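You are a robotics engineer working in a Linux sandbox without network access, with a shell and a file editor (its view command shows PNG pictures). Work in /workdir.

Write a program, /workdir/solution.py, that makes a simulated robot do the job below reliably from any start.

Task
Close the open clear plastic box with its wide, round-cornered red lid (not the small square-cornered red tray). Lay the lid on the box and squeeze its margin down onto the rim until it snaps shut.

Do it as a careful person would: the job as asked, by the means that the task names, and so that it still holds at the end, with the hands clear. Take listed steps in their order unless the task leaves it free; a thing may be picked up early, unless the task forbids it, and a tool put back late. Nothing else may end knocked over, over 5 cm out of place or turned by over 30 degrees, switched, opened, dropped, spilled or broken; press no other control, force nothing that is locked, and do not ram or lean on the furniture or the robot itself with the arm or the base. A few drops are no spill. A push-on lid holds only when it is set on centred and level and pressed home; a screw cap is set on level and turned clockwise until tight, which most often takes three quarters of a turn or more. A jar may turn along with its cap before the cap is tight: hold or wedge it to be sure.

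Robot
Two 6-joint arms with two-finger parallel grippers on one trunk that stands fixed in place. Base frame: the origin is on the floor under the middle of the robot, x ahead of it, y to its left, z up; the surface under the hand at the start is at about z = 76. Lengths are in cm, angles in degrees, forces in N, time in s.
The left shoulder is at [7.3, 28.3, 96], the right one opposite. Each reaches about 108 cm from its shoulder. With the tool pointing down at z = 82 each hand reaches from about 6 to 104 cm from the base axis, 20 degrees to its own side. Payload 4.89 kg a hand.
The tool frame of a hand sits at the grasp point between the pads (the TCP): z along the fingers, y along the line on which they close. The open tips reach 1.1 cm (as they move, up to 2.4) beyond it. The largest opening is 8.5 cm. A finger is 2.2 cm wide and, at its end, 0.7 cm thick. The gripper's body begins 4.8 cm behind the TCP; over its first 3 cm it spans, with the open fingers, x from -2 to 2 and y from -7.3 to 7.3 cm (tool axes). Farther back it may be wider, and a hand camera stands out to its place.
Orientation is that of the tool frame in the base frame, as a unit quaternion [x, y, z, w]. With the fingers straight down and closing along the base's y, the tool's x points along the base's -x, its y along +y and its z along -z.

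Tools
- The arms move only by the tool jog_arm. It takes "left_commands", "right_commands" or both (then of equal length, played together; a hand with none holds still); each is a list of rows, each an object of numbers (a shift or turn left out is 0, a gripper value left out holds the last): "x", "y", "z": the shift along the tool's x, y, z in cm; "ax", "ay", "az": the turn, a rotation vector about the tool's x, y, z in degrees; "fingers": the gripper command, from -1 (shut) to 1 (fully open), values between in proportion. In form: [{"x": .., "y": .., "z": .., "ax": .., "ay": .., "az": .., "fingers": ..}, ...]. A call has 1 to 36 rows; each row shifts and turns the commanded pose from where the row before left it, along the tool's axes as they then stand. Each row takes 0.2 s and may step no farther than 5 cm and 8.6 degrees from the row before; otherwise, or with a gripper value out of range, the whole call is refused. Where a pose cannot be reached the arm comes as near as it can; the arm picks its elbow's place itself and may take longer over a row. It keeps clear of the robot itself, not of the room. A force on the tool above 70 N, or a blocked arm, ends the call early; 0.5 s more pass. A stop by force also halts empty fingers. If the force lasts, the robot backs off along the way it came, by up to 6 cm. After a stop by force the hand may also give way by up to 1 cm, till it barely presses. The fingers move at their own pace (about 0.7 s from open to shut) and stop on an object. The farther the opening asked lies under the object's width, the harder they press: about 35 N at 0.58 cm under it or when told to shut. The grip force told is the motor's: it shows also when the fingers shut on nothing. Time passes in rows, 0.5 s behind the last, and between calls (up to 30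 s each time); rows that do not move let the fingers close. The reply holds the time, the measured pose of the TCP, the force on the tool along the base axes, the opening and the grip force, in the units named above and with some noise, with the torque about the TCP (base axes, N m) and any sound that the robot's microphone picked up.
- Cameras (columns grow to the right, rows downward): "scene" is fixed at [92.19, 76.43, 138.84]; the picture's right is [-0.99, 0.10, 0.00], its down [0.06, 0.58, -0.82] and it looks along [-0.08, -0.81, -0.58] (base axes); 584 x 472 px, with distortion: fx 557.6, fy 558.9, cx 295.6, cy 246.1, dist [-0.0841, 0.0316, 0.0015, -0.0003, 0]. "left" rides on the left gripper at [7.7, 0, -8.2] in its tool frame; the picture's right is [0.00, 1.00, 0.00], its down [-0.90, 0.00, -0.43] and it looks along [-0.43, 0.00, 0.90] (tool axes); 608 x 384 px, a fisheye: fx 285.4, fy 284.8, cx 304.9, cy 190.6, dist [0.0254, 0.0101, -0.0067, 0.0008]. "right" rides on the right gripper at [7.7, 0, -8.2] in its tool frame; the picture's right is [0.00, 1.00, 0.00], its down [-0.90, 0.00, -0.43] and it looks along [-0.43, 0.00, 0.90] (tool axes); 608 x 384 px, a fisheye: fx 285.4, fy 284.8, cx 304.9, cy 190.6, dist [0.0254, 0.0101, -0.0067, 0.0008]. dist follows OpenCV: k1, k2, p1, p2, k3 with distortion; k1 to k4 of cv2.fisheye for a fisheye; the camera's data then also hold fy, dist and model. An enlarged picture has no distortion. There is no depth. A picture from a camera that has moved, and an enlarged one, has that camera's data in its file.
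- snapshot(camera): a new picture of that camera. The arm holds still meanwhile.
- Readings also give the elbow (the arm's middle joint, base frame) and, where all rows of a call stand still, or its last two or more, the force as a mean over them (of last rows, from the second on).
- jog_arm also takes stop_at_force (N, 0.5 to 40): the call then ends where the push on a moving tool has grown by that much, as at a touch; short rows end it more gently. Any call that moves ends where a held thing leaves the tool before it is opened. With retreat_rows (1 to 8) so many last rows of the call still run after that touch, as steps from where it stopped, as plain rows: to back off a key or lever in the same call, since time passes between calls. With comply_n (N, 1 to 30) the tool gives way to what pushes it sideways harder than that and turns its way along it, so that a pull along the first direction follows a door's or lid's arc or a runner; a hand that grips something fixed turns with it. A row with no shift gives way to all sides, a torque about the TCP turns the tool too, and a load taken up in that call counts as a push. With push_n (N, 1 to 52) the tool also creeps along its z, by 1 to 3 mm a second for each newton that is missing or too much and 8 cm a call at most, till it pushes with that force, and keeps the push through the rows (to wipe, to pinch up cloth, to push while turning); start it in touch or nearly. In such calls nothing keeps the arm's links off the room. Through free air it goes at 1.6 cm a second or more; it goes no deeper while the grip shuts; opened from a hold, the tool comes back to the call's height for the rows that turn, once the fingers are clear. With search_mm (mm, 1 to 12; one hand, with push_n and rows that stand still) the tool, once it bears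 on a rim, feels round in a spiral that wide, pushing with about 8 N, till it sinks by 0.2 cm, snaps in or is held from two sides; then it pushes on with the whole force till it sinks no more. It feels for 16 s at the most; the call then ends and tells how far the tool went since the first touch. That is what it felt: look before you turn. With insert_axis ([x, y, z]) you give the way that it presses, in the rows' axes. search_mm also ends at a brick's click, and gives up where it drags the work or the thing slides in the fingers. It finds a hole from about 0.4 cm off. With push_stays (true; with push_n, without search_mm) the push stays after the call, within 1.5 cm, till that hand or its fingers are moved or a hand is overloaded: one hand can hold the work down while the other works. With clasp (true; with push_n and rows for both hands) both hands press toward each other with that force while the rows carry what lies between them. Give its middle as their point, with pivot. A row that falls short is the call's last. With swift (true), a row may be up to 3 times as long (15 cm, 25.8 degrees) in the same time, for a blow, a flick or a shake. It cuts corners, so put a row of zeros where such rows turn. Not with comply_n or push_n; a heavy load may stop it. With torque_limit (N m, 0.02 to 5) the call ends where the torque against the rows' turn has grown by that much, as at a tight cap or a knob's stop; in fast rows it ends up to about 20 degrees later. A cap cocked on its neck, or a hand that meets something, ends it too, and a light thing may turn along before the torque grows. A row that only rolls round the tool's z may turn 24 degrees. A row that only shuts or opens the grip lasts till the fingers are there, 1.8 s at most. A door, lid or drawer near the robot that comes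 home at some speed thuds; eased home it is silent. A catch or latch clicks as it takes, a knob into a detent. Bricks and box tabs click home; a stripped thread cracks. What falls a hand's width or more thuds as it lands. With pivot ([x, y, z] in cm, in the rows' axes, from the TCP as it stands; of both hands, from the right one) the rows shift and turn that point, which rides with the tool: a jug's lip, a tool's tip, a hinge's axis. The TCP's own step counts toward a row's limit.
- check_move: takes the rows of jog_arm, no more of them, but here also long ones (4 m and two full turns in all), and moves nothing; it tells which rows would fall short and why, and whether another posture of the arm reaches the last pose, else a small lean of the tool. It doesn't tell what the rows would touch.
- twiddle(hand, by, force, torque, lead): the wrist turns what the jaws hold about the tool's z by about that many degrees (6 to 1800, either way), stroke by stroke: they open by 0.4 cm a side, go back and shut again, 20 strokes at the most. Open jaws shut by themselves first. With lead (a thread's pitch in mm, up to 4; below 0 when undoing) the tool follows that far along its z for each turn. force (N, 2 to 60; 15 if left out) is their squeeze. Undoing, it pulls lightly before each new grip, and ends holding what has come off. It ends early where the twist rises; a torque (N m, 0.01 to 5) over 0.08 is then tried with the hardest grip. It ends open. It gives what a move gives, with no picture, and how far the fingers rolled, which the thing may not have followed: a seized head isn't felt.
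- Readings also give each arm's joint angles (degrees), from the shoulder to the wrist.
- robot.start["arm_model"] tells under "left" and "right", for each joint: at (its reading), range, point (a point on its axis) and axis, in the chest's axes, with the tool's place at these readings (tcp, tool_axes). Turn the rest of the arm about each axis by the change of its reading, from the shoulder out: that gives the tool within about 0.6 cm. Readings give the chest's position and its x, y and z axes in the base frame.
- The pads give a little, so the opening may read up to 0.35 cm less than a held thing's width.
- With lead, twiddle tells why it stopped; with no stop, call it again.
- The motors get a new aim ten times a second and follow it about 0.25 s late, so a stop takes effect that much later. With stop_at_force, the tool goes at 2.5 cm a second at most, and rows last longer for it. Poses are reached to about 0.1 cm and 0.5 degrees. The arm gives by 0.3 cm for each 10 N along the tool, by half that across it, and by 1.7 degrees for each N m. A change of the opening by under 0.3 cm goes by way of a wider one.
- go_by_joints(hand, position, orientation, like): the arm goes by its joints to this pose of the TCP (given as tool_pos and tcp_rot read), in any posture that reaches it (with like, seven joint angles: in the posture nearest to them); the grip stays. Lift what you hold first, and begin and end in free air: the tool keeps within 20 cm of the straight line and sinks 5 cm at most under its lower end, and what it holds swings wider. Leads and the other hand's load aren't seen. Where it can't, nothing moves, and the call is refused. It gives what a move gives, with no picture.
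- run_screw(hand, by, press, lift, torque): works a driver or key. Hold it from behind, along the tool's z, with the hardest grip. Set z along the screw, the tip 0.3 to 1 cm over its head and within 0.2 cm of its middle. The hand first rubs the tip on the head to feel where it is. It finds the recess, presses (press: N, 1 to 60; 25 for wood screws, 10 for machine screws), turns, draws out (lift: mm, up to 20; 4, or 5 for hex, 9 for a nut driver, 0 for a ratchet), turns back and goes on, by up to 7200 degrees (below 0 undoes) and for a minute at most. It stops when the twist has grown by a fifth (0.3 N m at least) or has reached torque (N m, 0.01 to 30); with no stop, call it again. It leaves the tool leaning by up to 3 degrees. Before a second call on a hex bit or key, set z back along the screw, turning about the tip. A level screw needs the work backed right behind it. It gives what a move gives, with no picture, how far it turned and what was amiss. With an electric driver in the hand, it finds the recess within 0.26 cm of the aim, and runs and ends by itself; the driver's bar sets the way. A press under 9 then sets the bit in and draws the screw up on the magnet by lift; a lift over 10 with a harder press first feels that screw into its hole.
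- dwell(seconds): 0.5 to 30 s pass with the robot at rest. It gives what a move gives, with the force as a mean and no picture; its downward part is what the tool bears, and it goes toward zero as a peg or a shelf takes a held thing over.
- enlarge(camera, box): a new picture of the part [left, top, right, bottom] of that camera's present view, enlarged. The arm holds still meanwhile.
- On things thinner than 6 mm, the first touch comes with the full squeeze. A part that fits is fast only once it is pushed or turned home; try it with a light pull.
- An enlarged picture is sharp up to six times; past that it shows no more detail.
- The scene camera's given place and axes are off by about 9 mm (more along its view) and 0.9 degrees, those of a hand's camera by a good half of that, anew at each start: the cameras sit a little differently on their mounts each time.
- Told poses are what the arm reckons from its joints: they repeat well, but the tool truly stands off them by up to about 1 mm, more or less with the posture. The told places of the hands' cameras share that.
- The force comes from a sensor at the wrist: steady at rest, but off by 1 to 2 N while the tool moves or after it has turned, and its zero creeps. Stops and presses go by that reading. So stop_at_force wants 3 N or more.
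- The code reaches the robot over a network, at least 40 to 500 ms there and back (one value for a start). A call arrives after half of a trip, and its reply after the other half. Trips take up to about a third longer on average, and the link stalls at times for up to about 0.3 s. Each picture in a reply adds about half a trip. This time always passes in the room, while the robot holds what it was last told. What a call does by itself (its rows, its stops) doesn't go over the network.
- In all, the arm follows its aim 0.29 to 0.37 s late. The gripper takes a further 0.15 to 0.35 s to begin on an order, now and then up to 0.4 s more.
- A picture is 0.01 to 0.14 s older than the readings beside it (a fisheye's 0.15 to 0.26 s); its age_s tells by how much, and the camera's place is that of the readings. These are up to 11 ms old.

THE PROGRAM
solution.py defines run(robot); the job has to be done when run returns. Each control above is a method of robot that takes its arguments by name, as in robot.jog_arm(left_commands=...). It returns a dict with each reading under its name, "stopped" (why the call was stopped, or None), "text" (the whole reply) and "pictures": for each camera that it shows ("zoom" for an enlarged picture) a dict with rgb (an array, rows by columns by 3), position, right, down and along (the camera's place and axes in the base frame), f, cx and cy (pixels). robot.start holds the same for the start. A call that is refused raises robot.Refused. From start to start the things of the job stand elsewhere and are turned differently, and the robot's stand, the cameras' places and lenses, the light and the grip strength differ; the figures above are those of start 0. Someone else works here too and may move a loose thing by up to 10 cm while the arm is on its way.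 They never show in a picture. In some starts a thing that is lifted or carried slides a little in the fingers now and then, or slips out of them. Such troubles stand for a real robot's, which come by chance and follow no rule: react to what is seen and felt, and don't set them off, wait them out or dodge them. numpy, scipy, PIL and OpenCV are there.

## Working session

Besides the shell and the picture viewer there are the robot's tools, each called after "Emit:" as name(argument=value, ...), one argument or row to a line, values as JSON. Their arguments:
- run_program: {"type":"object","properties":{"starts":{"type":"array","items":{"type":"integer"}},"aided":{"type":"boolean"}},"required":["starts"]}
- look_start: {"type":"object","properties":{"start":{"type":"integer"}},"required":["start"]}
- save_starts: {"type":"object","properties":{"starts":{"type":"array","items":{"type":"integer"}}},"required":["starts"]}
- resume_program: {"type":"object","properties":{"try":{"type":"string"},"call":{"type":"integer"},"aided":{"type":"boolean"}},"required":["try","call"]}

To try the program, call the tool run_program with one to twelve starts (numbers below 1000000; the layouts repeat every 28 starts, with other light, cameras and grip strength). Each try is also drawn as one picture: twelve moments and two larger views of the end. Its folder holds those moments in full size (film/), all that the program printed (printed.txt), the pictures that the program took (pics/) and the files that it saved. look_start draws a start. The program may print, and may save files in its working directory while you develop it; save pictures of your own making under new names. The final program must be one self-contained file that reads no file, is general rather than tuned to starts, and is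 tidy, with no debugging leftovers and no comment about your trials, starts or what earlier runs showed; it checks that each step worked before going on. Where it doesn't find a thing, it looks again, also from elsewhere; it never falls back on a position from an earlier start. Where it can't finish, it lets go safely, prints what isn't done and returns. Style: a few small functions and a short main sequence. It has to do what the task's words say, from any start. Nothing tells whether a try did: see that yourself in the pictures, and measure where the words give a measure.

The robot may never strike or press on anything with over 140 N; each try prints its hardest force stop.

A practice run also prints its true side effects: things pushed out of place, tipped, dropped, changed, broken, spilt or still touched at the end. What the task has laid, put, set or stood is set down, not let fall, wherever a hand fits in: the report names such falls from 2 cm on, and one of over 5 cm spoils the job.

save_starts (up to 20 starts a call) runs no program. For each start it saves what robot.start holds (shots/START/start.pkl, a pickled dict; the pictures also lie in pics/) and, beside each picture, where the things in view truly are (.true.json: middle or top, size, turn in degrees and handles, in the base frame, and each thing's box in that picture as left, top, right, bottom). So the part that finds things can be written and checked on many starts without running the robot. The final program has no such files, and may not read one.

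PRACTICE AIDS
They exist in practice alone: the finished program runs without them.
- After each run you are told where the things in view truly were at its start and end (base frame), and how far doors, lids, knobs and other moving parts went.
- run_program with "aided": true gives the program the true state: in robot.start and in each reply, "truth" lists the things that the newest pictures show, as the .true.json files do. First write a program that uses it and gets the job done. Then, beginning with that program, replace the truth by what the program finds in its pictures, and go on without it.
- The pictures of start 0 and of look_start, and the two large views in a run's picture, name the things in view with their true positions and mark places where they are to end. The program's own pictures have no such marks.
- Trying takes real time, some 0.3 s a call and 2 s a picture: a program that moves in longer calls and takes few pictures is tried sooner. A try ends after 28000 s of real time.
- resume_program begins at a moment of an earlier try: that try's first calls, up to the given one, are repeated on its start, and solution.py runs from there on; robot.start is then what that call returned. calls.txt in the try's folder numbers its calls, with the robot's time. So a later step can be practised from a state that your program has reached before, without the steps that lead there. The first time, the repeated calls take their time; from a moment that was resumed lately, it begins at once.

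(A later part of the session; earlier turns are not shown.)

View /workdir/my/scene0.png

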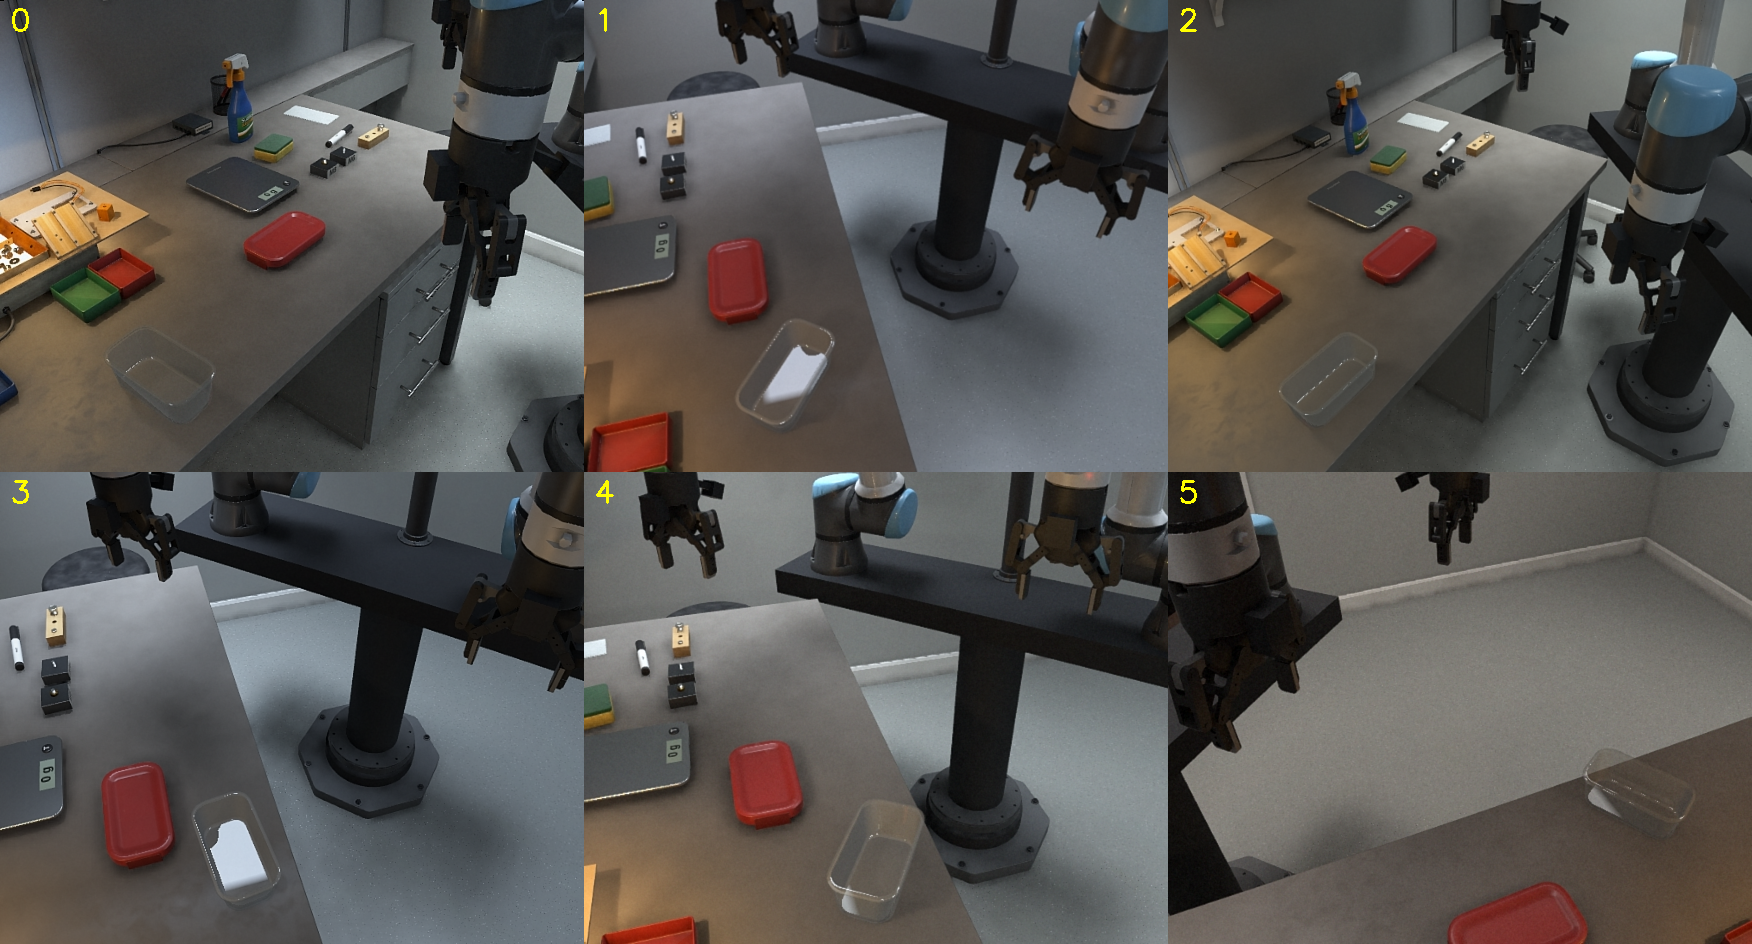

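View /workdir/my/scene6.png

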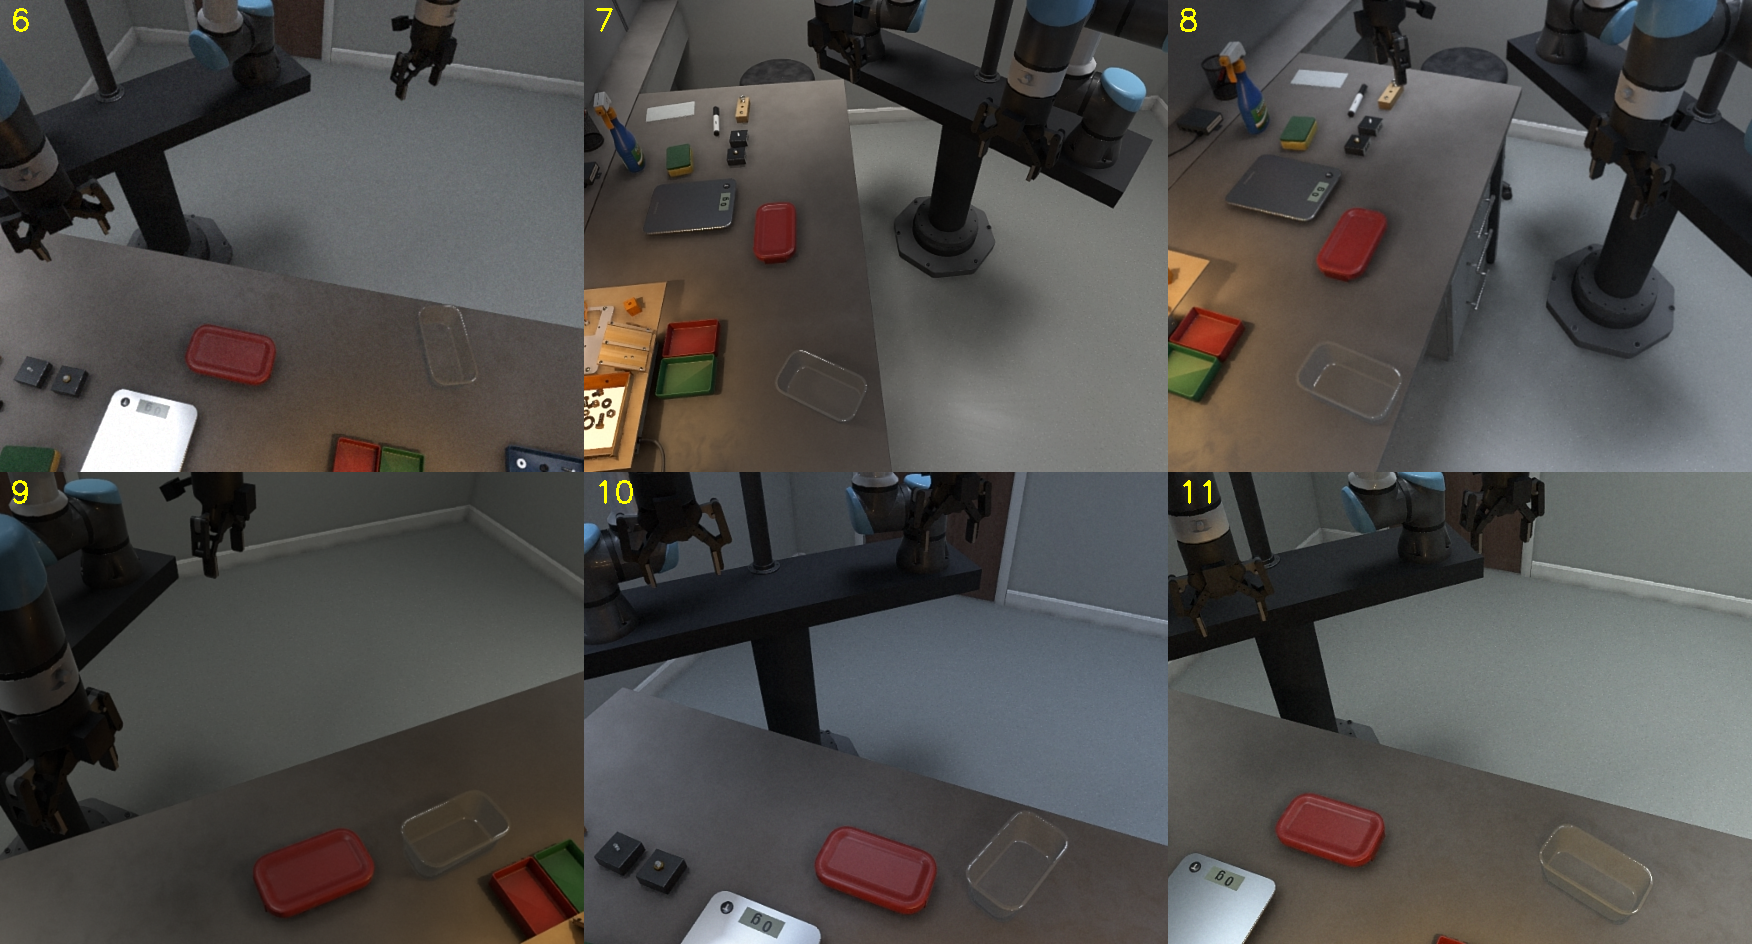

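```bash
cd /workdir && python3 -c "
import pickle,json,numpy as np
for s in range(28):
    d=pickle.load(open(f'shots/{s}/start.pkl','rb'))
    T={}
    seen={}
    for c in ['scene','left','right']:
        for t in json.load(open(f'shots/{s}/pics/000_{c}.true.json'))['things']:
            T[t['name']]=t
            if 'box' in t: seen.setdefault(t['name'],[]).append(c[0])
    p=d['pictures']
    print(s,'L',d['left_tool_pos'],'R',d['right_tool_pos'],'cam',p['scene']['position'],p['scene']['f'],p['scene']['rgb'].shape,p['left']['f'],p['left']['rgb'].shape,p['left']['model'], np.round(p['left']['position']-d['left_tool_pos'],1), p['left']['along'])
    for n,t in T.items():
        if 'nut' in n: continue
        print('     ',n,[v for k,v in t.items() if k not in('name','box')],seen.get(n))
"
```

```text
0 L [69.85, 34.41, 105.27] R [54.47, -13.2, 109.05] cam [ 92.19  76.43 138.84] 557.6 (472, 584, 3) 285.4 (384, 608, 3) fisheye [-7.7 -0.   8.1] [ 4.307e-01  7.000e-04 -9.025e-01]
      lidded plastic box [[105.6, 22.9, 79.0], [16.2, 9.0, 6.1], 138.0, 0, [76.0, 82.1]] ['s', 'l', 'r']
      lid [[84.9, -11.3, 77.8], [17.0, 9.8, 1.7], -135.0, 0, [77.0, 78.7]] ['s', 'l', 'r']
1 L [68.94, 35.39, 102.65] R [62.49, -18.22, 105.9] cam [118.71  37.48 145.09] 499.1 (472, 584, 3) 285.4 (384, 608, 3) fisheye [-7.6 -0.1  8.1] [ 4.301e-01  4.000e-04 -9.028e-01]
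      lidded plastic box [[96.0, 8.9, 79.0], [16.2, 9.0, 6.1], -174.0, 0, [76.0, 82.1]] ['s', 'l', 'r']
      lid [[84.9, -11.3, 77.8], [17.0, 9.8, 1.7], -135.0, 0, [77.0, 78.7]] ['s', 'l', 'r']
      flat digital scale tare button [[82.7, -32.4, 77.9], [[82.7, -32.4, 78.1]], 'slides', [0.0, 0.0, -1.0], -0.0, [0.0, 0.2]] ['s', 'l', 'r']
      M8 thread gauge [[72.8, -40.3, 77.7], [5.0, 5.0, 3.4], -133.0, 0, [76.0, 79.4]] ['s', 'l', 'r']
      M6 thread gauge [[67.2, -45.9, 77.7], [5.0, 5.0, 3.4], -136.0, 0, [76.0, 79.4]] ['s', 'r']
      flat digital scale [[92.6, -34.6, 76.9], [17.0, 22.0, 1.8], -135.0, 0, [76.0, 77.8]] ['s', 'l', 'r']
2 L [54.08, 43.42, 102.29] R [54.54, -12.88, 110.1] cam [ 85.01  84.34 148.98] 519.2 (472, 584, 3) 285.4 (384, 608, 3) fisheye [-7.8  0.   8.1] [ 4.301e-01  5.000e-04 -9.028e-01]
      lidded plastic box [[95.8, 31.2, 79.0], [16.2, 9.0, 6.1], 42.0, 0, [76.0, 82.1]] ['s', 'l', 'r']
      M8 thread gauge [[69.3, -29.7, 77.7], [5.0, 5.0, 3.4], -133.0, 0, [76.0, 79.4]] ['s', 'l', 'r']
      M6 thread gauge [[63.6, -35.3, 77.7], [5.0, 5.0, 3.4], -136.0, 0, [76.0, 79.4]] ['s', 'l', 'r']
      flat digital scale tare button [[79.1, -21.8, 77.9], [[79.1, -21.8, 78.1]], 'slides', [0.0, 0.0, -1.0], -0.0, [0.0, 0.2]] ['s', 'l', 'r']
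      lid [[81.3, -0.7, 77.8], [17.0, 9.8, 1.7], -135.0, 0, [77.0, 78.7]] ['s', 'l', 'r']
      thin hex bolt [[56.1, -42.9, 77.8], [1.2, 1.0, 2.0], -135.0, 180, [76.8, 78.8]] ['r']
3 L [62.2, 31.34, 108.12] R [60.6, -23.73, 103.3] cam [113.32  30.38 147.35] 539.3 (472, 584, 3) 285.4 (384, 608, 3) fisheye [-7.8 -0.   8.1] [ 4.290e-01 -4.000e-04 -9.033e-01]
      lidded plastic box [[84.1, 6.2, 79.0], [16.2, 9.0, 6.1], 51.0, 0, [76.0, 82.1]] ['s', 'l', 'r']
      M8 thread gauge [[72.8, -40.3, 77.7], [5.0, 5.0, 3.4], -133.0, 0, [76.0, 79.4]] ['s', 'l', 'r']
      flat digital scale tare button [[82.7, -32.4, 77.9], [[82.7, -32.4, 78.1]], 'slides', [0.0, 0.0, -1.0], -0.0, [0.0, 0.2]] ['s', 'l', 'r']
      M6 thread gauge [[67.2, -45.9, 77.7], [5.0, 5.0, 3.4], -136.0, 0, [76.0, 79.4]] ['s', 'l', 'r']
      lid [[84.9, -11.3, 77.8], [17.0, 9.8, 1.7], -135.0, 0, [77.0, 78.7]] ['s', 'l', 'r']
      thin hex bolt [[59.6, -53.5, 77.8], [1.2, 1.0, 2.0], -135.0, 180, [76.8, 78.8]] ['s', 'r']
      beech bolt stand [[57.3, -55.9, 77.2], [10.0, 3.4, 2.4], -135.0, 0, [76.0, 78.4]] ['s', 'l', 'r']
      flat digital scale [[92.6, -34.6, 76.9], [17.0, 22.0, 1.8], -135.0, 0, [76.0, 77.8]] ['s', 'l', 'r']
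      thick hex bolt [[54.9, -58.2, 78.2], [2.0, 1.7, 3.1], -135.0, 180, [76.6, 79.7]] ['s', 'r']
      marker pen [[65.8, -58.7, 76.9], [13.5, 2.0, 1.8], -127.0, 0, [76.0, 77.8]] ['s', 'l', 'r']
      bench sponge [[84.2, -51.6, 77.6], [[84.0, -57.0, 76.3], [89.2, -49.6, 76.3], [84.3, -46.2, 76.3], [79.1, -53.5, 77.7]], 79.2] ['s', 'l', 'r']
4 L [56.78, 25.7, 105.04] R [68.72, -29.57, 103.43] cam [132.17  40.77 136.17] 598.8 (472, 584, 3) 285.4 (384, 608, 3) fisheye [-7.6  0.   8.1] [ 4.303e-01  5.000e-04 -9.027e-01]
      lidded plastic box [[87.9, 15.6, 79.0], [16.2, 9.0, 6.1], -168.0, 0, [76.0, 82.1]] ['s', 'l', 'r']
      M8 thread gauge [[69.3, -36.8, 77.7], [5.0, 5.0, 3.4], -133.0, 0, [76.0, 79.4]] ['s', 'l', 'r']
      flat digital scale tare button [[79.1, -28.9, 77.9], [[79.1, -28.9, 78.1]], 'slides', [0.0, 0.0, -1.0], -0.0, [0.0, 0.2]] ['s', 'l', 'r']
      M6 thread gauge [[63.6, -42.4, 77.7], [5.0, 5.0, 3.4], -136.0, 0, [76.0, 79.4]] ['s', 'l', 'r']
      flat digital scale [[89.1, -31.1, 76.9], [17.0, 22.0, 1.8], -135.0, 0, [76.0, 77.8]] ['s', 'l', 'r']
      bench sponge [[80.6, -48.1, 77.6], [[80.5, -53.5, 76.3], [85.6, -46.1, 76.3], [80.7, -42.7, 76.3], [75.6, -50.0, 77.7]], 79.2] ['s', 'l', 'r']
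      thin hex bolt [[56.1, -50.0, 77.8], [1.2, 1.0, 2.0], -135.0, 180, [76.8, 78.8]] ['r']
      lid [[81.3, -7.8, 77.8], [17.0, 9.8, 1.7], -135.0, 0, [77.0, 78.7]] ['s', 'l', 'r']
      marker pen [[62.2, -55.2, 76.9], [13.5, 2.0, 1.8], -127.0, 0, [76.0, 77.8]] ['s', 'l', 'r']
      beech bolt stand [[53.7, -52.3, 77.2], [10.0, 3.4, 2.4], -135.0, 0, [76.0, 78.4]] ['s', 'l', 'r']
      thick hex bolt [[51.4, -54.7, 78.2], [2.0, 1.7, 3.1], -135.0, 180, [76.6, 79.7]] ['s', 'r']
      glass cleaner bottle [[89.1, -58.0, 87.2], [9.9, 5.2, 22.5], -120.0, 0, [76.0, 98.5]] ['l', 'r']
5 L [54.16, 38.13, 105.21] R [54.8, -11.81, 109.6] cam [ 88.49 -41.41 142.88] 543.1 (472, 584, 3) 285.4 (384, 608, 3) fisheye [-7.6 -0.1  8.1] [ 4.310e-01 -4.000e-04 -9.024e-01]
      lidded plastic box [[91.5, 19.4, 79.0], [16.2, 9.0, 6.1], 166.0, 0, [76.0, 82.1]] ['s', 'l', 'r']
      lid [[81.3, -7.8, 77.8], [17.0, 9.8, 1.7], -135.0, 0, [77.0, 78.7]] ['s', 'l', 'r']
      M8 thread gauge [[69.3, -36.8, 77.7], [5.0, 5.0, 3.4], -133.0, 0, [76.0, 79.4]] ['l', 'r']
      flat digital scale tare button [[79.1, -28.9, 77.9], [[79.1, -28.9, 78.1]], 'slides', [0.0, 0.0, -1.0], -0.0, [0.0, 0.2]] ['l', 'r']
6 L [63.36, 48.95, 106.0] R [64.65, -22.15, 107.16] cam [116.53 -15.67 161.94] 457.5 (472, 584, 3) 285.4 (384, 608, 3) fisheye [-7.7  0.   8.1] [ 0.4264  0.0028 -0.9045]
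      lidded plastic box [[103.6, 27.4, 79.0], [16.2, 9.0, 6.1], 151.0, 0, [76.0, 82.1]] ['s', 'l', 'r']
      flat digital scale tare button [[79.1, -28.9, 77.9], [[79.1, -28.9, 78.1]], 'slides', [0.0, 0.0, -1.0], -0.0, [0.0, 0.2]] ['s', 'l', 'r']
      M8 thread gauge [[69.3, -36.8, 77.7], [5.0, 5.0, 3.4], -133.0, 0, [76.0, 79.4]] ['s', 'l', 'r']
      M6 thread gauge [[63.6, -42.4, 77.7], [5.0, 5.0, 3.4], -136.0, 0, [76.0, 79.4]] ['s', 'r']
      lid [[81.3, -7.8, 77.8], [17.0, 9.8, 1.7], -135.0, 0, [77.0, 78.7]] ['s', 'l', 'r']
      flat digital scale [[89.1, -31.1, 76.9], [17.0, 22.0, 1.8], -135.0, 0, [76.0, 77.8]] ['s', 'l', 'r']
      thin hex bolt [[56.1, -50.0, 77.8], [1.2, 1.0, 2.0], -135.0, 180, [76.8, 78.8]] ['r']
      bench sponge [[80.6, -48.1, 77.6], [[80.5, -53.5, 76.3], [85.6, -46.1, 76.3], [80.7, -42.7, 76.3], [75.6, -50.0, 77.7]], 79.2] ['s', 'l', 'r']
      beech bolt stand [[53.7, -52.3, 77.2], [10.0, 3.4, 2.4], -135.0, 0, [76.0, 78.4]] ['s', 'r']
      glass cleaner bottle trigger [[90.6, -55.3, 94.0], [[91.0, -54.7, 93.5]], 'turns', [-0.87, 0.5, 0.0], [90.4, -55.7, 96.3], -0.0, [0.0, 20.0]] ['r']
7 L [60.26, 34.95, 109.3] R [55.51, -7.78, 108.05] cam [116.13  50.23 156.95] 421.8 (472, 584, 3) 285.4 (384, 608, 3) fisheye [-7.7 -0.1  8.1] [ 4.309e-01 -1.000e-04 -9.024e-01]
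      lidded plastic box [[102.7, 27.5, 79.0], [16.2, 9.0, 6.1], -76.0, 0, [76.0, 82.1]] ['s', 'l', 'r']
      lid [[81.3, -7.8, 77.8], [17.0, 9.8, 1.7], -135.0, 0, [77.0, 78.7]] ['s', 'l', 'r']
      flat digital scale tare button [[79.1, -28.9, 77.9], [[79.1, -28.9, 78.1]], 'slides', [0.0, 0.0, -1.0], -0.0, [0.0, 0.2]] ['s', 'l']
      M8 thread gauge [[69.3, -36.8, 77.7], [5.0, 5.0, 3.4], -133.0, 0, [76.0, 79.4]] ['s', 'l', 'r']
8 L [52.19, 28.51, 104.59] R [66.64, -20.46, 102.59] cam [ 97.76  63.18 155.46] 500.7 (472, 584, 3) 285.4 (384, 608, 3) fisheye [-7.6 -0.1  8.1] [ 0.4321  0.0011 -0.9019]
      lidded plastic box [[96.2, 25.2, 79.0], [16.2, 9.0, 6.1], -52.0, 0, [76.0, 82.1]] ['s', 'l', 'r']
      M8 thread gauge [[72.8, -33.2, 77.7], [5.0, 5.0, 3.4], -133.0, 0, [76.0, 79.4]] ['s', 'l', 'r']
      flat digital scale tare button [[82.7, -25.4, 77.9], [[82.7, -25.4, 78.1]], 'slides', [0.0, 0.0, -1.0], -0.0, [0.0, 0.2]] ['s', 'l', 'r']
      M6 thread gauge [[67.2, -38.9, 77.7], [5.0, 5.0, 3.4], -136.0, 0, [76.0, 79.4]] ['s', 'l', 'r']
      lid [[84.9, -4.2, 77.8], [17.0, 9.8, 1.7], -135.0, 0, [77.0, 78.7]] ['s', 'l', 'r']
      thin hex bolt [[59.6, -46.4, 77.8], [1.2, 1.0, 2.0], -135.0, 180, [76.8, 78.8]] ['l', 'r']
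      flat digital scale [[92.6, -27.6, 76.9], [17.0, 22.0, 1.8], -135.0, 0, [76.0, 77.8]] ['s', 'l', 'r']
      bench sponge [[84.2, -44.5, 77.6], [[84.0, -49.9, 76.3], [89.2, -42.6, 76.3], [84.3, -39.1, 76.3], [79.1, -46.5, 77.7]], 79.2] ['s', 'l', 'r']
      beech bolt stand [[57.3, -48.8, 77.2], [10.0, 3.4, 2.4], -135.0, 0, [76.0, 78.4]] ['s', 'l', 'r']
      marker pen [[65.8, -51.6, 76.9], [13.5, 2.0, 1.8], -127.0, 0, [76.0, 77.8]] ['s', 'l', 'r']
      thick hex bolt [[54.9, -51.1, 78.2], [2.0, 1.7, 3.1], -135.0, 180, [76.6, 79.7]] ['r']
      glass cleaner bottle trigger [[94.2, -51.8, 94.0], [[94.5, -51.2, 93.5]], 'turns', [-0.87, 0.5, 0.0], [94.0, -52.1, 96.3], -0.0, [0.0, 20.0]] ['s', 'l']
9 L [53.67, 16.19, 106.53] R [59.31, -28.96, 102.66] cam [ 94.54 -53.08 149.15] 550.2 (472, 584, 3) 285.4 (384, 608, 3) fisheye [-7.6  0.1  8.1] [ 4.285e-01  5.000e-04 -9.036e-01]
      lidded plastic box [[99.1, -2.5, 79.0], [16.2, 9.0, 6.1], 49.0, 0, [76.0, 82.1]] ['s', 'l', 'r']
      M8 thread gauge [[69.3, -43.8, 77.7], [5.0, 5.0, 3.4], -133.0, 0, [76.0, 79.4]] ['l', 'r']
      flat digital scale tare button [[79.1, -36.0, 77.9], [[79.1, -36.0, 78.1]], 'slides', [0.0, 0.0, -1.0], -0.0, [0.0, 0.2]] ['l', 'r']
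      M6 thread gauge [[63.6, -49.5, 77.7], [5.0, 5.0, 3.4], -136.0, 0, [76.0, 79.4]] ['l', 'r']
      lid [[81.3, -14.8, 77.8], [17.0, 9.8, 1.7], -135.0, 0, [77.0, 78.7]] ['s', 'l', 'r']
      thin hex bolt [[56.1, -57.0, 77.8], [1.2, 1.0, 2.0], -135.0, 180, [76.8, 78.8]] ['l', 'r']
      beech bolt stand [[53.8, -59.4, 77.2], [10.0, 3.4, 2.4], -135.0, 0, [76.0, 78.4]] ['l', 'r']
      flat digital scale [[89.1, -38.2, 76.9], [17.0, 22.0, 1.8], -135.0, 0, [76.0, 77.8]] ['s', 'l', 'r']
      thick hex bolt [[51.4, -61.7, 78.2], [2.0, 1.7, 3.1], -135.0, 180, [76.6, 79.7]] ['r']
      bench sponge [[80.6, -55.1, 77.6], [[80.5, -60.5, 76.3], [85.6, -53.2, 76.3], [80.7, -49.8, 76.3], [75.6, -57.1, 77.7]], 79.2] ['l', 'r']
      marker pen [[62.2, -62.2, 76.9], [13.5, 2.0, 1.8], -127.0, 0, [76.0, 77.8]] ['l', 'r']
10 L [51.65, 21.72, 107.44] R [51.52, -21.87, 110.01] cam [125.29 -22.75 143.41] 507.6 (472, 584, 3) 285.4 (384, 608, 3) fisheye [-7.6 -0.   8.1] [ 4.320e-01 -4.000e-04 -9.018e-01]
      lidded plastic box [[97.2, 10.2, 79.0], [16.2, 9.0, 6.1], 113.0, 0, [76.0, 82.1]] ['s', 'l', 'r']
      M6 thread gauge [[70.7, -42.4, 77.7], [5.0, 5.0, 3.4], -136.0, 0, [76.0, 79.4]] ['s', 'l', 'r']
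      M8 thread gauge [[76.4, -36.8, 77.7], [5.0, 5.0, 3.4], -133.0, 0, [76.0, 79.4]] ['s', 'l', 'r']
      thin hex bolt [[63.2, -50.0, 77.8], [1.2, 1.0, 2.0], -135.0, 180, [76.8, 78.8]] ['l', 'r']
11 L [61.2, 33.68, 109.35] R [54.81, -11.71, 103.07] cam [133.2  -10.32 150.74] 533.5 (472, 584, 3) 285.4 (384, 608, 3) fisheye [-7.7  0.1  8.1] [ 0.4307  0.0021 -0.9025]
      lidded plastic box [[107.8, 24.7, 79.0], [16.2, 9.0, 6.1], 27.0, 0, [76.0, 82.1]] ['s', 'l']
      lid [[81.3, -7.8, 77.8], [17.0, 9.8, 1.7], -135.0, 0, [77.0, 78.7]] ['s', 'l', 'r']
      M8 thread gauge [[69.3, -36.8, 77.7], [5.0, 5.0, 3.4], -133.0, 0, [76.0, 79.4]] ['s', 'l', 'r']
      flat digital scale tare button [[79.1, -28.9, 77.9], [[79.1, -28.9, 78.1]], 'slides', [0.0, 0.0, -1.0], -0.0, [0.0, 0.2]] ['s', 'l']
      M6 thread gauge [[63.6, -42.4, 77.7], [5.0, 5.0, 3.4], -136.0, 0, [76.0, 79.4]] ['l', 'r']
12 L [59.94, 43.73, 100.52] R [63.92, -9.45, 100.35] cam [135.65  14.32 148.28] 572.0 (472, 584, 3) 285.4 (384, 608, 3) fisheye [-7.6  0.1  8.1] [ 4.303e-01  5.000e-04 -9.026e-01]
      lidded plastic box [[104.4, 33.2, 79.0], [16.2, 9.0, 6.1], 161.0, 0, [76.0, 82.1]] ['s', 'l', 'r']
      lid [[81.3, -0.7, 77.8], [17.0, 9.8, 1.7], -135.0, 0, [77.0, 78.7]] ['s', 'l', 'r']
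      flat digital scale tare button [[79.1, -21.8, 77.9], [[79.1, -21.8, 78.1]], 'slides', [0.0, 0.0, -1.0], -0.0, [0.0, 0.2]] ['s', 'l', 'r']
      M8 thread gauge [[69.3, -29.7, 77.7], [5.0, 5.0, 3.4], -133.0, 0, [76.0, 79.4]] ['s', 'l', 'r']
      M6 thread gauge [[63.6, -35.4, 77.7], [5.0, 5.0, 3.4], -136.0, 0, [76.0, 79.4]] ['s', 'l', 'r']
      flat digital scale [[89.1, -24.0, 76.9], [17.0, 22.0, 1.8], -135.0, 0, [76.0, 77.8]] ['s', 'l', 'r']
      thin hex bolt [[56.1, -42.9, 77.8], [1.2, 1.0, 2.0], -135.0, 180, [76.8, 78.8]] ['r']
      bench sponge [[80.6, -41.0, 77.6], [[80.5, -46.4, 76.3], [85.6, -39.1, 76.3], [80.7, -35.6, 76.3], [75.6, -42.9, 77.7]], 79.2] ['l', 'r']
      beech bolt stand [[53.7, -45.3, 77.2], [10.0, 3.4, 2.4], -135.0, 0, [76.0, 78.4]] ['r']
13 L [58.31, 34.55, 100.17] R [66.33, -24.19, 99.99] cam [ 90.79  71.33 150.49] 589.1 (472, 584, 3) 285.4 (384, 608, 3) fisheye [-7.7 -0.1  8.1] [ 4.306e-01  9.000e-04 -9.025e-01]
      lidded plastic box [[100.3, 16.7, 79.0], [16.2, 9.0, 6.1], 79.0, 0, [76.0, 82.1]] ['s', 'l', 'r']
      flat digital scale tare button [[79.1, -28.9, 77.9], [[79.1, -28.9, 78.1]], 'slides', [0.0, 0.0, -1.0], -0.0, [0.0, 0.2]] ['s', 'l', 'r']
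      M8 thread gauge [[69.3, -36.8, 77.7], [5.0, 5.0, 3.4], -133.0, 0, [76.0, 79.4]] ['s', 'l', 'r']
      M6 thread gauge [[63.6, -42.4, 77.7], [5.0, 5.0, 3.4], -136.0, 0, [76.0, 79.4]] ['s', 'l', 'r']
      lid [[81.3, -7.8, 77.8], [17.0, 9.8, 1.7], -135.0, 0, [77.0, 78.7]] ['s', 'l', 'r']
      flat digital scale [[89.1, -31.1, 76.9], [17.0, 22.0, 1.8], -135.0, 0, [76.0, 77.8]] ['s', 'l', 'r']
      thin hex bolt [[56.1, -50.0, 77.8], [1.2, 1.0, 2.0], -135.0, 180, [76.8, 78.8]] ['r']
      bench sponge [[80.6, -48.1, 77.6], [[80.5, -53.5, 76.3], [85.6, -46.1, 76.3], [80.7, -42.7, 76.3], [75.6, -50.0, 77.7]], 79.2] ['s', 'l', 'r']
      beech bolt stand [[53.7, -52.3, 77.2], [10.0, 3.4, 2.4], -135.0, 0, [76.0, 78.4]] ['s', 'r']
      marker pen [[62.2, -55.1, 76.9], [13.5, 2.0, 1.8], -127.0, 0, [76.0, 77.8]] ['s', 'r']
      glass cleaner bottle trigger [[90.6, -55.3, 94.0], [[91.0, -54.7, 93.5]], 'turns', [-0.87, 0.5, 0.0], [90.4, -55.7, 96.3], -0.0, [0.0, 20.0]] ['s']
      thick hex bolt [[51.4, -54.7, 78.2], [2.0, 1.7, 3.1], -135.0, 180, [76.6, 79.7]] ['s', 'r']
      glass cleaner bottle [[89.1, -58.0, 87.2], [9.9, 5.2, 22.5], -120.0, 0, [76.0, 98.5]] ['s', 'l', 'r']
14 L [59.04, 45.92, 103.31] R [61.93, -17.4, 105.1] cam [122.79  53.51 161.22] 435.7 (472, 584, 3) 285.4 (384, 608, 3) fisheye [-7.8  0.1  8.1] [ 0.4319  0.0011 -0.9019]
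      lidded plastic box [[108.1, 29.8, 79.0], [16.2, 9.0, 6.1], -177.0, 0, [76.0, 82.1]] ['s', 'l', 'r']
      M8 thread gauge [[72.8, -33.2, 77.7], [5.0, 5.0, 3.4], -133.0, 0, [76.0, 79.4]] ['s', 'l', 'r']
      flat digital scale tare button [[82.7, -25.4, 77.9], [[82.7, -25.4, 78.1]], 'slides', [0.0, 0.0, -1.0], -0.0, [0.0, 0.2]] ['s', 'l', 'r']
      M6 thread gauge [[67.2, -38.9, 77.7], [5.0, 5.0, 3.4], -136.0, 0, [76.0, 79.4]] ['s', 'l', 'r']
      lid [[84.9, -4.2, 77.8], [17.0, 9.8, 1.7], -135.0, 0, [77.0, 78.7]] ['s', 'l', 'r']
      thin hex bolt [[59.6, -46.4, 77.8], [1.2, 1.0, 2.0], -135.0, 180, [76.8, 78.8]] ['r']
      beech bolt stand [[57.3, -48.8, 77.2], [10.0, 3.4, 2.4], -135.0, 0, [76.0, 78.4]] ['s', 'r']
      flat digital scale [[92.6, -27.6, 76.9], [17.0, 22.0, 1.8], -135.0, 0, [76.0, 77.8]] ['s', 'l', 'r']
      thick hex bolt [[54.9, -51.1, 78.2], [2.0, 1.7, 3.1], -135.0, 180, [76.6, 79.7]] ['s', 'r']
      bench sponge [[84.2, -44.5, 77.6], [[84.0, -49.9, 76.3], [89.2, -42.6, 76.3], [84.3, -39.1, 76.3], [79.1, -46.5, 77.7]], 79.2] ['s', 'l', 'r']
      marker pen [[65.8, -51.6, 76.9], [13.5, 2.0, 1.8], -127.0, 0, [76.0, 77.8]] ['s', 'r']
15 L [52.37, 29.14, 104.13] R [53.98, -15.0, 107.06] cam [119.98  60.31 136.79] 523.8 (472, 584, 3) 285.4 (384, 608, 3) fisheye [-7.8 -0.   8.1] [ 0.4319  0.0021 -0.9019]
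      lidded plastic box [[104.4, 13.6, 79.0], [16.2, 9.0, 6.1], 130.0, 0, [76.0, 82.1]] ['s', 'l', 'r']
      M8 thread gauge [[69.3, -36.8, 77.7], [5.0, 5.0, 3.4], -133.0, 0, [76.0, 79.4]] ['s', 'l', 'r']
      lid [[81.3, -7.8, 77.8], [17.0, 9.8, 1.7], -135.0, 0, [77.0, 78.7]] ['s', 'l', 'r']
      flat digital scale tare button [[79.1, -28.9, 77.9], [[79.1, -28.9, 78.1]], 'slides', [0.0, 0.0, -1.0], -0.0, [0.0, 0.2]] ['s', 'l', 'r']
      M6 thread gauge [[63.6, -42.4, 77.7], [5.0, 5.0, 3.4], -136.0, 0, [76.0, 79.4]] ['s', 'l', 'r']
16 L [56.05, 26.42, 104.01] R [54.88, -11.37, 110.53] cam [102.9   55.9  152.24] 448.3 (472, 584, 3) 285.4 (384, 608, 3) fisheye [-7.7 -0.   8.1] [ 0.4308 -0.0011 -0.9024]
      lidded plastic box [[101.0, 19.9, 79.0], [16.2, 9.0, 6.1], 131.0, 0, [76.0, 82.1]] ['s', 'l', 'r']
      M8 thread gauge [[69.3, -29.7, 77.7], [5.0, 5.0, 3.4], -133.0, 0, [76.0, 79.4]] ['s', 'l', 'r']
      flat digital scale tare button [[79.1, -21.8, 77.9], [[79.1, -21.8, 78.1]], 'slides', [0.0, 0.0, -1.0], -0.0, [0.0, 0.2]] ['s', 'l', 'r']
      M6 thread gauge [[63.6, -35.3, 77.7], [5.0, 5.0, 3.4], -136.0, 0, [76.0, 79.4]] ['s', 'l', 'r']
      lid [[81.3, -0.7, 77.8], [17.0, 9.8, 1.7], -135.0, 0, [77.0, 78.7]] ['s', 'l', 'r']
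17 L [61.22, 35.8, 103.94] R [55.33, -9.12, 105.26] cam [ 91.87 -47.58 138.64] 509.2 (472, 584, 3) 285.4 (384, 608, 3) fisheye [-7.6 -0.1  8.1] [ 4.292e-01  6.000e-04 -9.032e-01]
      lidded plastic box [[102.9, 27.8, 79.0], [16.2, 9.0, 6.1], -50.0, 0, [76.0, 82.1]] ['s', 'l', 'r']
      lid [[81.3, -7.8, 77.8], [17.0, 9.8, 1.7], -135.0, 0, [77.0, 78.7]] ['s', 'l', 'r']
      flat digital scale tare button [[79.1, -28.9, 77.9], [[79.1, -28.9, 78.1]], 'slides', [0.0, 0.0, -1.0], -0.0, [0.0, 0.2]] ['l']
      M8 thread gauge [[69.3, -36.8, 77.7], [5.0, 5.0, 3.4], -133.0, 0, [76.0, 79.4]] ['l', 'r']
      M6 thread gauge [[63.6, -42.4, 77.7], [5.0, 5.0, 3.4], -136.0, 0, [76.0, 79.4]] ['l', 'r']
18 L [57.53, 30.17, 104.72] R [63.64, -21.1, 104.81] cam [109.36  57.77 151.22] 473.1 (472, 584, 3) 285.4 (384, 608, 3) fisheye [-7.6  0.   8.1] [ 4.303e-01 -1.000e-04 -9.026e-01]
      lidded plastic box [[105.1, 18.2, 79.0], [16.2, 9.0, 6.1], -34.0, 0, [76.0, 82.1]] ['s', 'l', 'r']
      flat digital scale tare button [[79.1, -28.9, 77.9], [[79.1, -28.9, 78.1]], 'slides', [0.0, 0.0, -1.0], -0.0, [0.0, 0.2]] ['s', 'l', 'r']
      M8 thread gauge [[69.3, -36.8, 77.7], [5.0, 5.0, 3.4], -133.0, 0, [76.0, 79.4]] ['s', 'l', 'r']
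      lid [[81.3, -7.8, 77.8], [17.0, 9.8, 1.7], -135.0, 0, [77.0, 78.7]] ['s', 'l', 'r']
      M6 thread gauge [[63.6, -42.4, 77.7], [5.0, 5.0, 3.4], -136.0, 0, [76.0, 79.4]] ['s', 'l', 'r']
      flat digital scale [[89.1, -31.1, 76.9], [17.0, 22.0, 1.8], -135.0, 0, [76.0, 77.8]] ['s', 'l', 'r']
      thin hex bolt [[56.1, -50.0, 77.8], [1.2, 1.0, 2.0], -135.0, 180, [76.8, 78.8]] ['r']
      bench sponge [[80.6, -48.1, 77.6], [[80.5, -53.5, 76.3], [85.6, -46.1, 76.3], [80.7, -42.7, 76.3], [75.6, -50.0, 77.7]], 79.2] ['s', 'l', 'r']
      beech bolt stand [[53.7, -52.3, 77.2], [10.0, 3.4, 2.4], -135.0, 0, [76.0, 78.4]] ['s', 'r']
      marker pen [[62.2, -55.1, 76.9], [13.5, 2.0, 1.8], -127.0, 0, [76.0, 77.8]] ['s', 'l', 'r']
      thick hex bolt [[51.4, -54.7, 78.2], [2.0, 1.7, 3.1], -135.0, 180, [76.6, 79.7]] ['s', 'r']
      glass cleaner bottle trigger [[90.6, -55.3, 94.0], [[91.0, -54.7, 93.5]], 'turns', [-0.87, 0.5, 0.0], [90.4, -55.7, 96.3], -0.0, [0.0, 20.0]] ['s']
19 L [60.81, 32.0, 100.03] R [59.61, -18.78, 108.03] cam [112.61  31.45 153.22] 483.5 (472, 584, 3) 285.4 (384, 608, 3) fisheye [-7.7 -0.1  8.1] [ 0.4303  0.001  -0.9027]
      lidded plastic box [[96.9, 8.1, 79.0], [16.2, 9.0, 6.1], -62.0, 0, [76.0, 82.1]] ['s', 'l', 'r']
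      M8 thread gauge [[69.3, -36.8, 77.7], [5.0, 5.0, 3.4], -133.0, 0, [76.0, 79.4]] ['s', 'l', 'r']
      flat digital scale tare button [[79.1, -28.9, 77.9], [[79.1, -28.9, 78.1]], 'slides', [0.0, 0.0, -1.0], -0.0, [0.0, 0.2]] ['s', 'l', 'r']
      lid [[81.3, -7.8, 77.8], [17.0, 9.8, 1.7], -135.0, 0, [77.0, 78.7]] ['s', 'l', 'r']
      M6 thread gauge [[63.6, -42.4, 77.7], [5.0, 5.0, 3.4], -136.0, 0, [76.0, 79.4]] ['s', 'r']
      thin hex bolt [[56.1, -50.0, 77.8], [1.2, 1.0, 2.0], -135.0, 180, [76.8, 78.8]] ['r']
      flat digital scale [[89.1, -31.1, 76.9], [17.0, 22.0, 1.8], -135.0, 0, [76.0, 77.8]] ['s', 'l', 'r']
20 L [59.99, 32.22, 107.49] R [61.78, -15.59, 108.41] cam [133.54  46.25 147.29] 461.1 (472, 584, 3) 285.4 (384, 608, 3) fisheye [-7.7  0.1  8.2] [ 0.4288  0.0015 -0.9034]
      lidded plastic box [[102.9, 29.6, 79.0], [16.2, 9.0, 6.1], -78.0, 0, [76.0, 82.1]] ['s', 'l', 'r']
      lid [[81.3, -7.8, 77.8], [17.0, 9.8, 1.7], -135.0, 0, [77.0, 78.7]] ['s', 'l', 'r']
      flat digital scale tare button [[79.1, -28.9, 77.9], [[79.1, -28.9, 78.1]], 'slides', [0.0, 0.0, -1.0], -0.0, [0.0, 0.2]] ['s', 'l', 'r']
      M8 thread gauge [[69.3, -36.8, 77.7], [5.0, 5.0, 3.4], -133.0, 0, [76.0, 79.4]] ['s', 'l', 'r']
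      M6 thread gauge [[63.6, -42.4, 77.7], [5.0, 5.0, 3.4], -136.0, 0, [76.0, 79.4]] ['s', 'l', 'r']
      flat digital scale [[89.1, -31.1, 76.9], [17.0, 22.0, 1.8], -135.0, 0, [76.0, 77.8]] ['s', 'l', 'r']
21 L [62.24, 28.36, 99.99] R [61.75, -25.06, 100.97] cam [113.35  11.7  153.7 ] 573.2 (472, 584, 3) 285.4 (384, 608, 3) fisheye [-7.7 -0.1  8.1] [ 0.4302  0.     -0.9028]
      lidded plastic box [[93.0, -0.2, 79.0], [16.2, 9.0, 6.1], -85.0, 0, [76.0, 82.1]] ['s', 'l', 'r']
      flat digital scale tare button [[79.1, -36.0, 77.9], [[79.1, -36.0, 78.1]], 'slides', [0.0, 0.0, -1.0], -0.0, [0.0, 0.2]] ['s', 'l', 'r']
      M8 thread gauge [[69.3, -43.8, 77.7], [5.0, 5.0, 3.4], -133.0, 0, [76.0, 79.4]] ['s', 'l', 'r']
      lid [[81.3, -14.8, 77.8], [17.0, 9.8, 1.7], -135.0, 0, [77.0, 78.7]] ['s', 'l', 'r']
      M6 thread gauge [[63.6, -49.5, 77.7], [5.0, 5.0, 3.4], -136.0, 0, [76.0, 79.4]] ['s', 'r']
      flat digital scale [[89.1, -38.2, 76.9], [17.0, 22.0, 1.8], -135.0, 0, [76.0, 77.8]] ['s', 'l', 'r']
      thin hex bolt [[56.1, -57.0, 77.8], [1.2, 1.0, 2.0], -135.0, 180, [76.8, 78.8]] ['r']
      bench sponge [[80.6, -55.1, 77.6], [[80.5, -60.5, 76.3], [85.6, -53.2, 76.3], [80.7, -49.8, 76.3], [75.6, -57.1, 77.7]], 79.2] ['l', 'r']
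      beech bolt stand [[53.8, -59.4, 77.2], [10.0, 3.4, 2.4], -135.0, 0, [76.0, 78.4]] ['s', 'r']
      thick hex bolt [[51.4, -61.7, 78.2], [2.0, 1.7, 3.1], -135.0, 180, [76.6, 79.7]] ['r']
      marker pen [[62.2, -62.2, 76.9], [13.5, 2.0, 1.8], -127.0, 0, [76.0, 77.8]] ['r']
22 L [66.32, 38.35, 101.17] R [52.79, -18.99, 100.18] cam [100.46  49.16 151.  ] 570.0 (472, 584, 3) 285.4 (384, 608, 3) fisheye [-7.6 -0.   8.1] [ 4.318e-01  5.000e-04 -9.020e-01]
      lidded plastic box [[96.2, 7.4, 79.0], [16.2, 9.0, 6.1], 135.0, 0, [76.0, 82.1]] ['s', 'l', 'r']
      M8 thread gauge [[69.3, -36.8, 77.7], [5.0, 5.0, 3.4], -133.0, 0, [76.0, 79.4]] ['s', 'l', 'r']
      M6 thread gauge [[63.6, -42.4, 77.7], [5.0, 5.0, 3.4], -136.0, 0, [76.0, 79.4]] ['s', 'r']
      flat digital scale tare button [[79.1, -28.9, 77.9], [[79.1, -28.9, 78.1]], 'slides', [0.0, 0.0, -1.0], -0.0, [0.0, 0.2]] ['s', 'l', 'r']
      lid [[81.3, -7.8, 77.8], [17.0, 9.8, 1.7], -135.0, 0, [77.0, 78.7]] ['s', 'l', 'r']
      thin hex bolt [[56.1, -50.0, 77.8], [1.2, 1.0, 2.0], -135.0, 180, [76.8, 78.8]] ['r']
      beech bolt stand [[53.7, -52.3, 77.2], [10.0, 3.4, 2.4], -135.0, 0, [76.0, 78.4]] ['s', 'r']
      thick hex bolt [[51.4, -54.7, 78.2], [2.0, 1.7, 3.1], -135.0, 180, [76.6, 79.7]] ['s', 'r']
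      marker pen [[62.2, -55.2, 76.9], [13.5, 2.0, 1.8], -127.0, 0, [76.0, 77.8]] ['s', 'r']
      flat digital scale [[89.1, -31.1, 76.9], [17.0, 22.0, 1.8], -135.0, 0, [76.0, 77.8]] ['s', 'l', 'r']
23 L [56.55, 21.52, 105.26] R [52.75, -18.88, 107.08] cam [ 79.59  51.59 149.92] 547.2 (472, 584, 3) 285.4 (384, 608, 3) fisheye [-7.8  0.   8.1] [ 0.4296  0.0018 -0.903 ]
      lidded plastic box [[91.6, 9.9, 79.0], [16.2, 9.0, 6.1], 130.0, 0, [76.0, 82.1]] ['s', 'l', 'r']
      M8 thread gauge [[69.3, -36.8, 77.7], [5.0, 5.0, 3.4], -133.0, 0, [76.0, 79.4]] ['s', 'l', 'r']
      M6 thread gauge [[63.6, -42.4, 77.7], [5.0, 5.0, 3.4], -136.0, 0, [76.0, 79.4]] ['s', 'l', 'r']
      flat digital scale tare button [[79.1, -28.9, 77.9], [[79.1, -28.9, 78.1]], 'slides', [0.0, 0.0, -1.0], -0.0, [0.0, 0.2]] ['s', 'l', 'r']
      lid [[81.3, -7.8, 77.8], [17.0, 9.8, 1.7], -135.0, 0, [77.0, 78.7]] ['s', 'l', 'r']
      thin hex bolt [[56.1, -50.0, 77.8], [1.2, 1.0, 2.0], -135.0, 180, [76.8, 78.8]] ['l', 'r']
      beech bolt stand [[53.7, -52.3, 77.2], [10.0, 3.4, 2.4], -135.0, 0, [76.0, 78.4]] ['s', 'l', 'r']
24 L [51.88, 35.69, 101.91] R [54.81, -11.75, 110.33] cam [ 74.17 -48.95 140.97] 591.9 (472, 584, 3) 285.4 (384, 608, 3) fisheye [-7.6  0.1  7.9] [ 4.295e-01  8.000e-04 -9.031e-01]
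      lidded plastic box [[98.1, 19.8, 79.0], [16.2, 9.0, 6.1], -119.0, 0, [76.0, 82.1]] ['s', 'l', 'r']
25 L [50.91, 23.39, 110.48] R [51.48, -22.14, 108.09] cam [109.1  -27.65 157.91] 451.9 (472, 584, 3) 285.4 (384, 608, 3) fisheye [-7.6  0.   8.1] [ 4.297e-01 -9.000e-04 -9.030e-01]
      lidded plastic box [[102.3, 15.6, 79.0], [16.2, 9.0, 6.1], 146.0, 0, [76.0, 82.1]] ['s', 'l']
      M8 thread gauge [[69.3, -36.8, 77.7], [5.0, 5.0, 3.4], -133.0, 0, [76.0, 79.4]] ['s', 'l', 'r']
      M6 thread gauge [[63.6, -42.4, 77.7], [5.0, 5.0, 3.4], -136.0, 0, [76.0, 79.4]] ['s', 'l', 'r']
      thin hex bolt [[56.1, -50.0, 77.8], [1.2, 1.0, 2.0], -135.0, 180, [76.8, 78.8]] ['s', 'l', 'r']
      flat digital scale tare button [[79.1, -28.9, 77.9], [[79.1, -28.9, 78.1]], 'slides', [0.0, 0.0, -1.0], -0.0, [0.0, 0.2]] ['s', 'l', 'r']
      beech bolt stand [[53.7, -52.3, 77.2], [10.0, 3.4, 2.4], -135.0, 0, [76.0, 78.4]] ['s', 'l', 'r']
      thick hex bolt [[51.4, -54.7, 78.2], [2.0, 1.7, 3.1], -135.0, 180, [76.6, 79.7]] ['l', 'r']
      lid [[81.3, -7.8, 77.8], [17.0, 9.8, 1.7], -135.0, 0, [77.0, 78.7]] ['s', 'l', 'r']
26 L [56.81, 25.67, 102.0] R [59.72, -22.91, 106.36] cam [118.86 -49.69 189.76] 598.8 (472, 584, 3) 285.4 (384, 608, 3) fisheye [-7.6 -0.1  8.1] [ 4.315e-01 -2.000e-04 -9.021e-01]
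      lidded plastic box [[74.4, 28.2, 79.0], [16.2, 9.0, 6.1], 54.0, 0, [76.0, 82.1]] ['s', 'l', 'r']
      lid [[78.0, -33.0, 77.8], [17.0, 9.8, 1.7], -90.0, 0, [77.0, 78.7]] ['s', 'l', 'r']
      thin hex bolt [[86.6, 30.8, 76.8], [1.2, 1.0, 2.0], -12.0, 98, [76.2, 77.4]] ['s', 'r']
      undersize washer [[86.9, 22.8, 76.5], [1.6, 1.6, 0.2], -90.0, 0, [76.4, 76.6]] ['s']
      blue goods tray [[89.0, 27.0, 77.1], [14.0, 9.0, 2.2], -90.0, 0, [76.0, 78.2]] ['s', 'l', 'r']
      long hex bolt [[91.0, 31.0, 76.9], [1.5, 1.3, 2.5], 10.0, 98, [76.1, 77.8]] ['s', 'l', 'r']
      large washer [[91.0, 23.0, 76.5], [2.4, 2.4, 0.2], -90.0, 0, [76.4, 76.6]] ['s', 'l', 'r']
      pen [[87.5, 45.0, 76.5], [14.2, 1.2, 1.0], -94.0, 0, [76.0, 77.0]] ['s', 'l', 'r']
27 L [55.17, 42.41, 103.5] R [55.41, -8.37, 103.74] cam [107.2   55.22 161.48] 429.9 (472, 584, 3) 285.4 (384, 608, 3) fisheye [-7.8 -0.   8.1] [ 0.4309  0.0018 -0.9024]
      lidded plastic box [[103.3, 32.6, 79.0], [16.2, 9.0, 6.1], -34.0, 0, [76.0, 82.1]] ['s', 'l']
      M8 thread gauge [[69.3, -29.7, 77.7], [5.0, 5.0, 3.4], -133.0, 0, [76.0, 79.4]] ['s', 'l', 'r']
      lid [[81.3, -0.7, 77.8], [17.0, 9.8, 1.7], -135.0, 0, [77.0, 78.7]] ['s', 'l', 'r']
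      flat digital scale tare button [[79.1, -21.8, 77.9], [[79.1, -21.8, 78.1]], 'slides', [0.0, 0.0, -1.0], -0.0, [0.0, 0.2]] ['s', 'l', 'r']
      M6 thread gauge [[63.6, -35.3, 77.7], [5.0, 5.0, 3.4], -136.0, 0, [76.0, 79.4]] ['s', 'l', 'r']
      thin hex bolt [[56.1, -42.9, 77.8], [1.2, 1.0, 2.0], -135.0, 180, [76.8, 78.8]] ['r']
```

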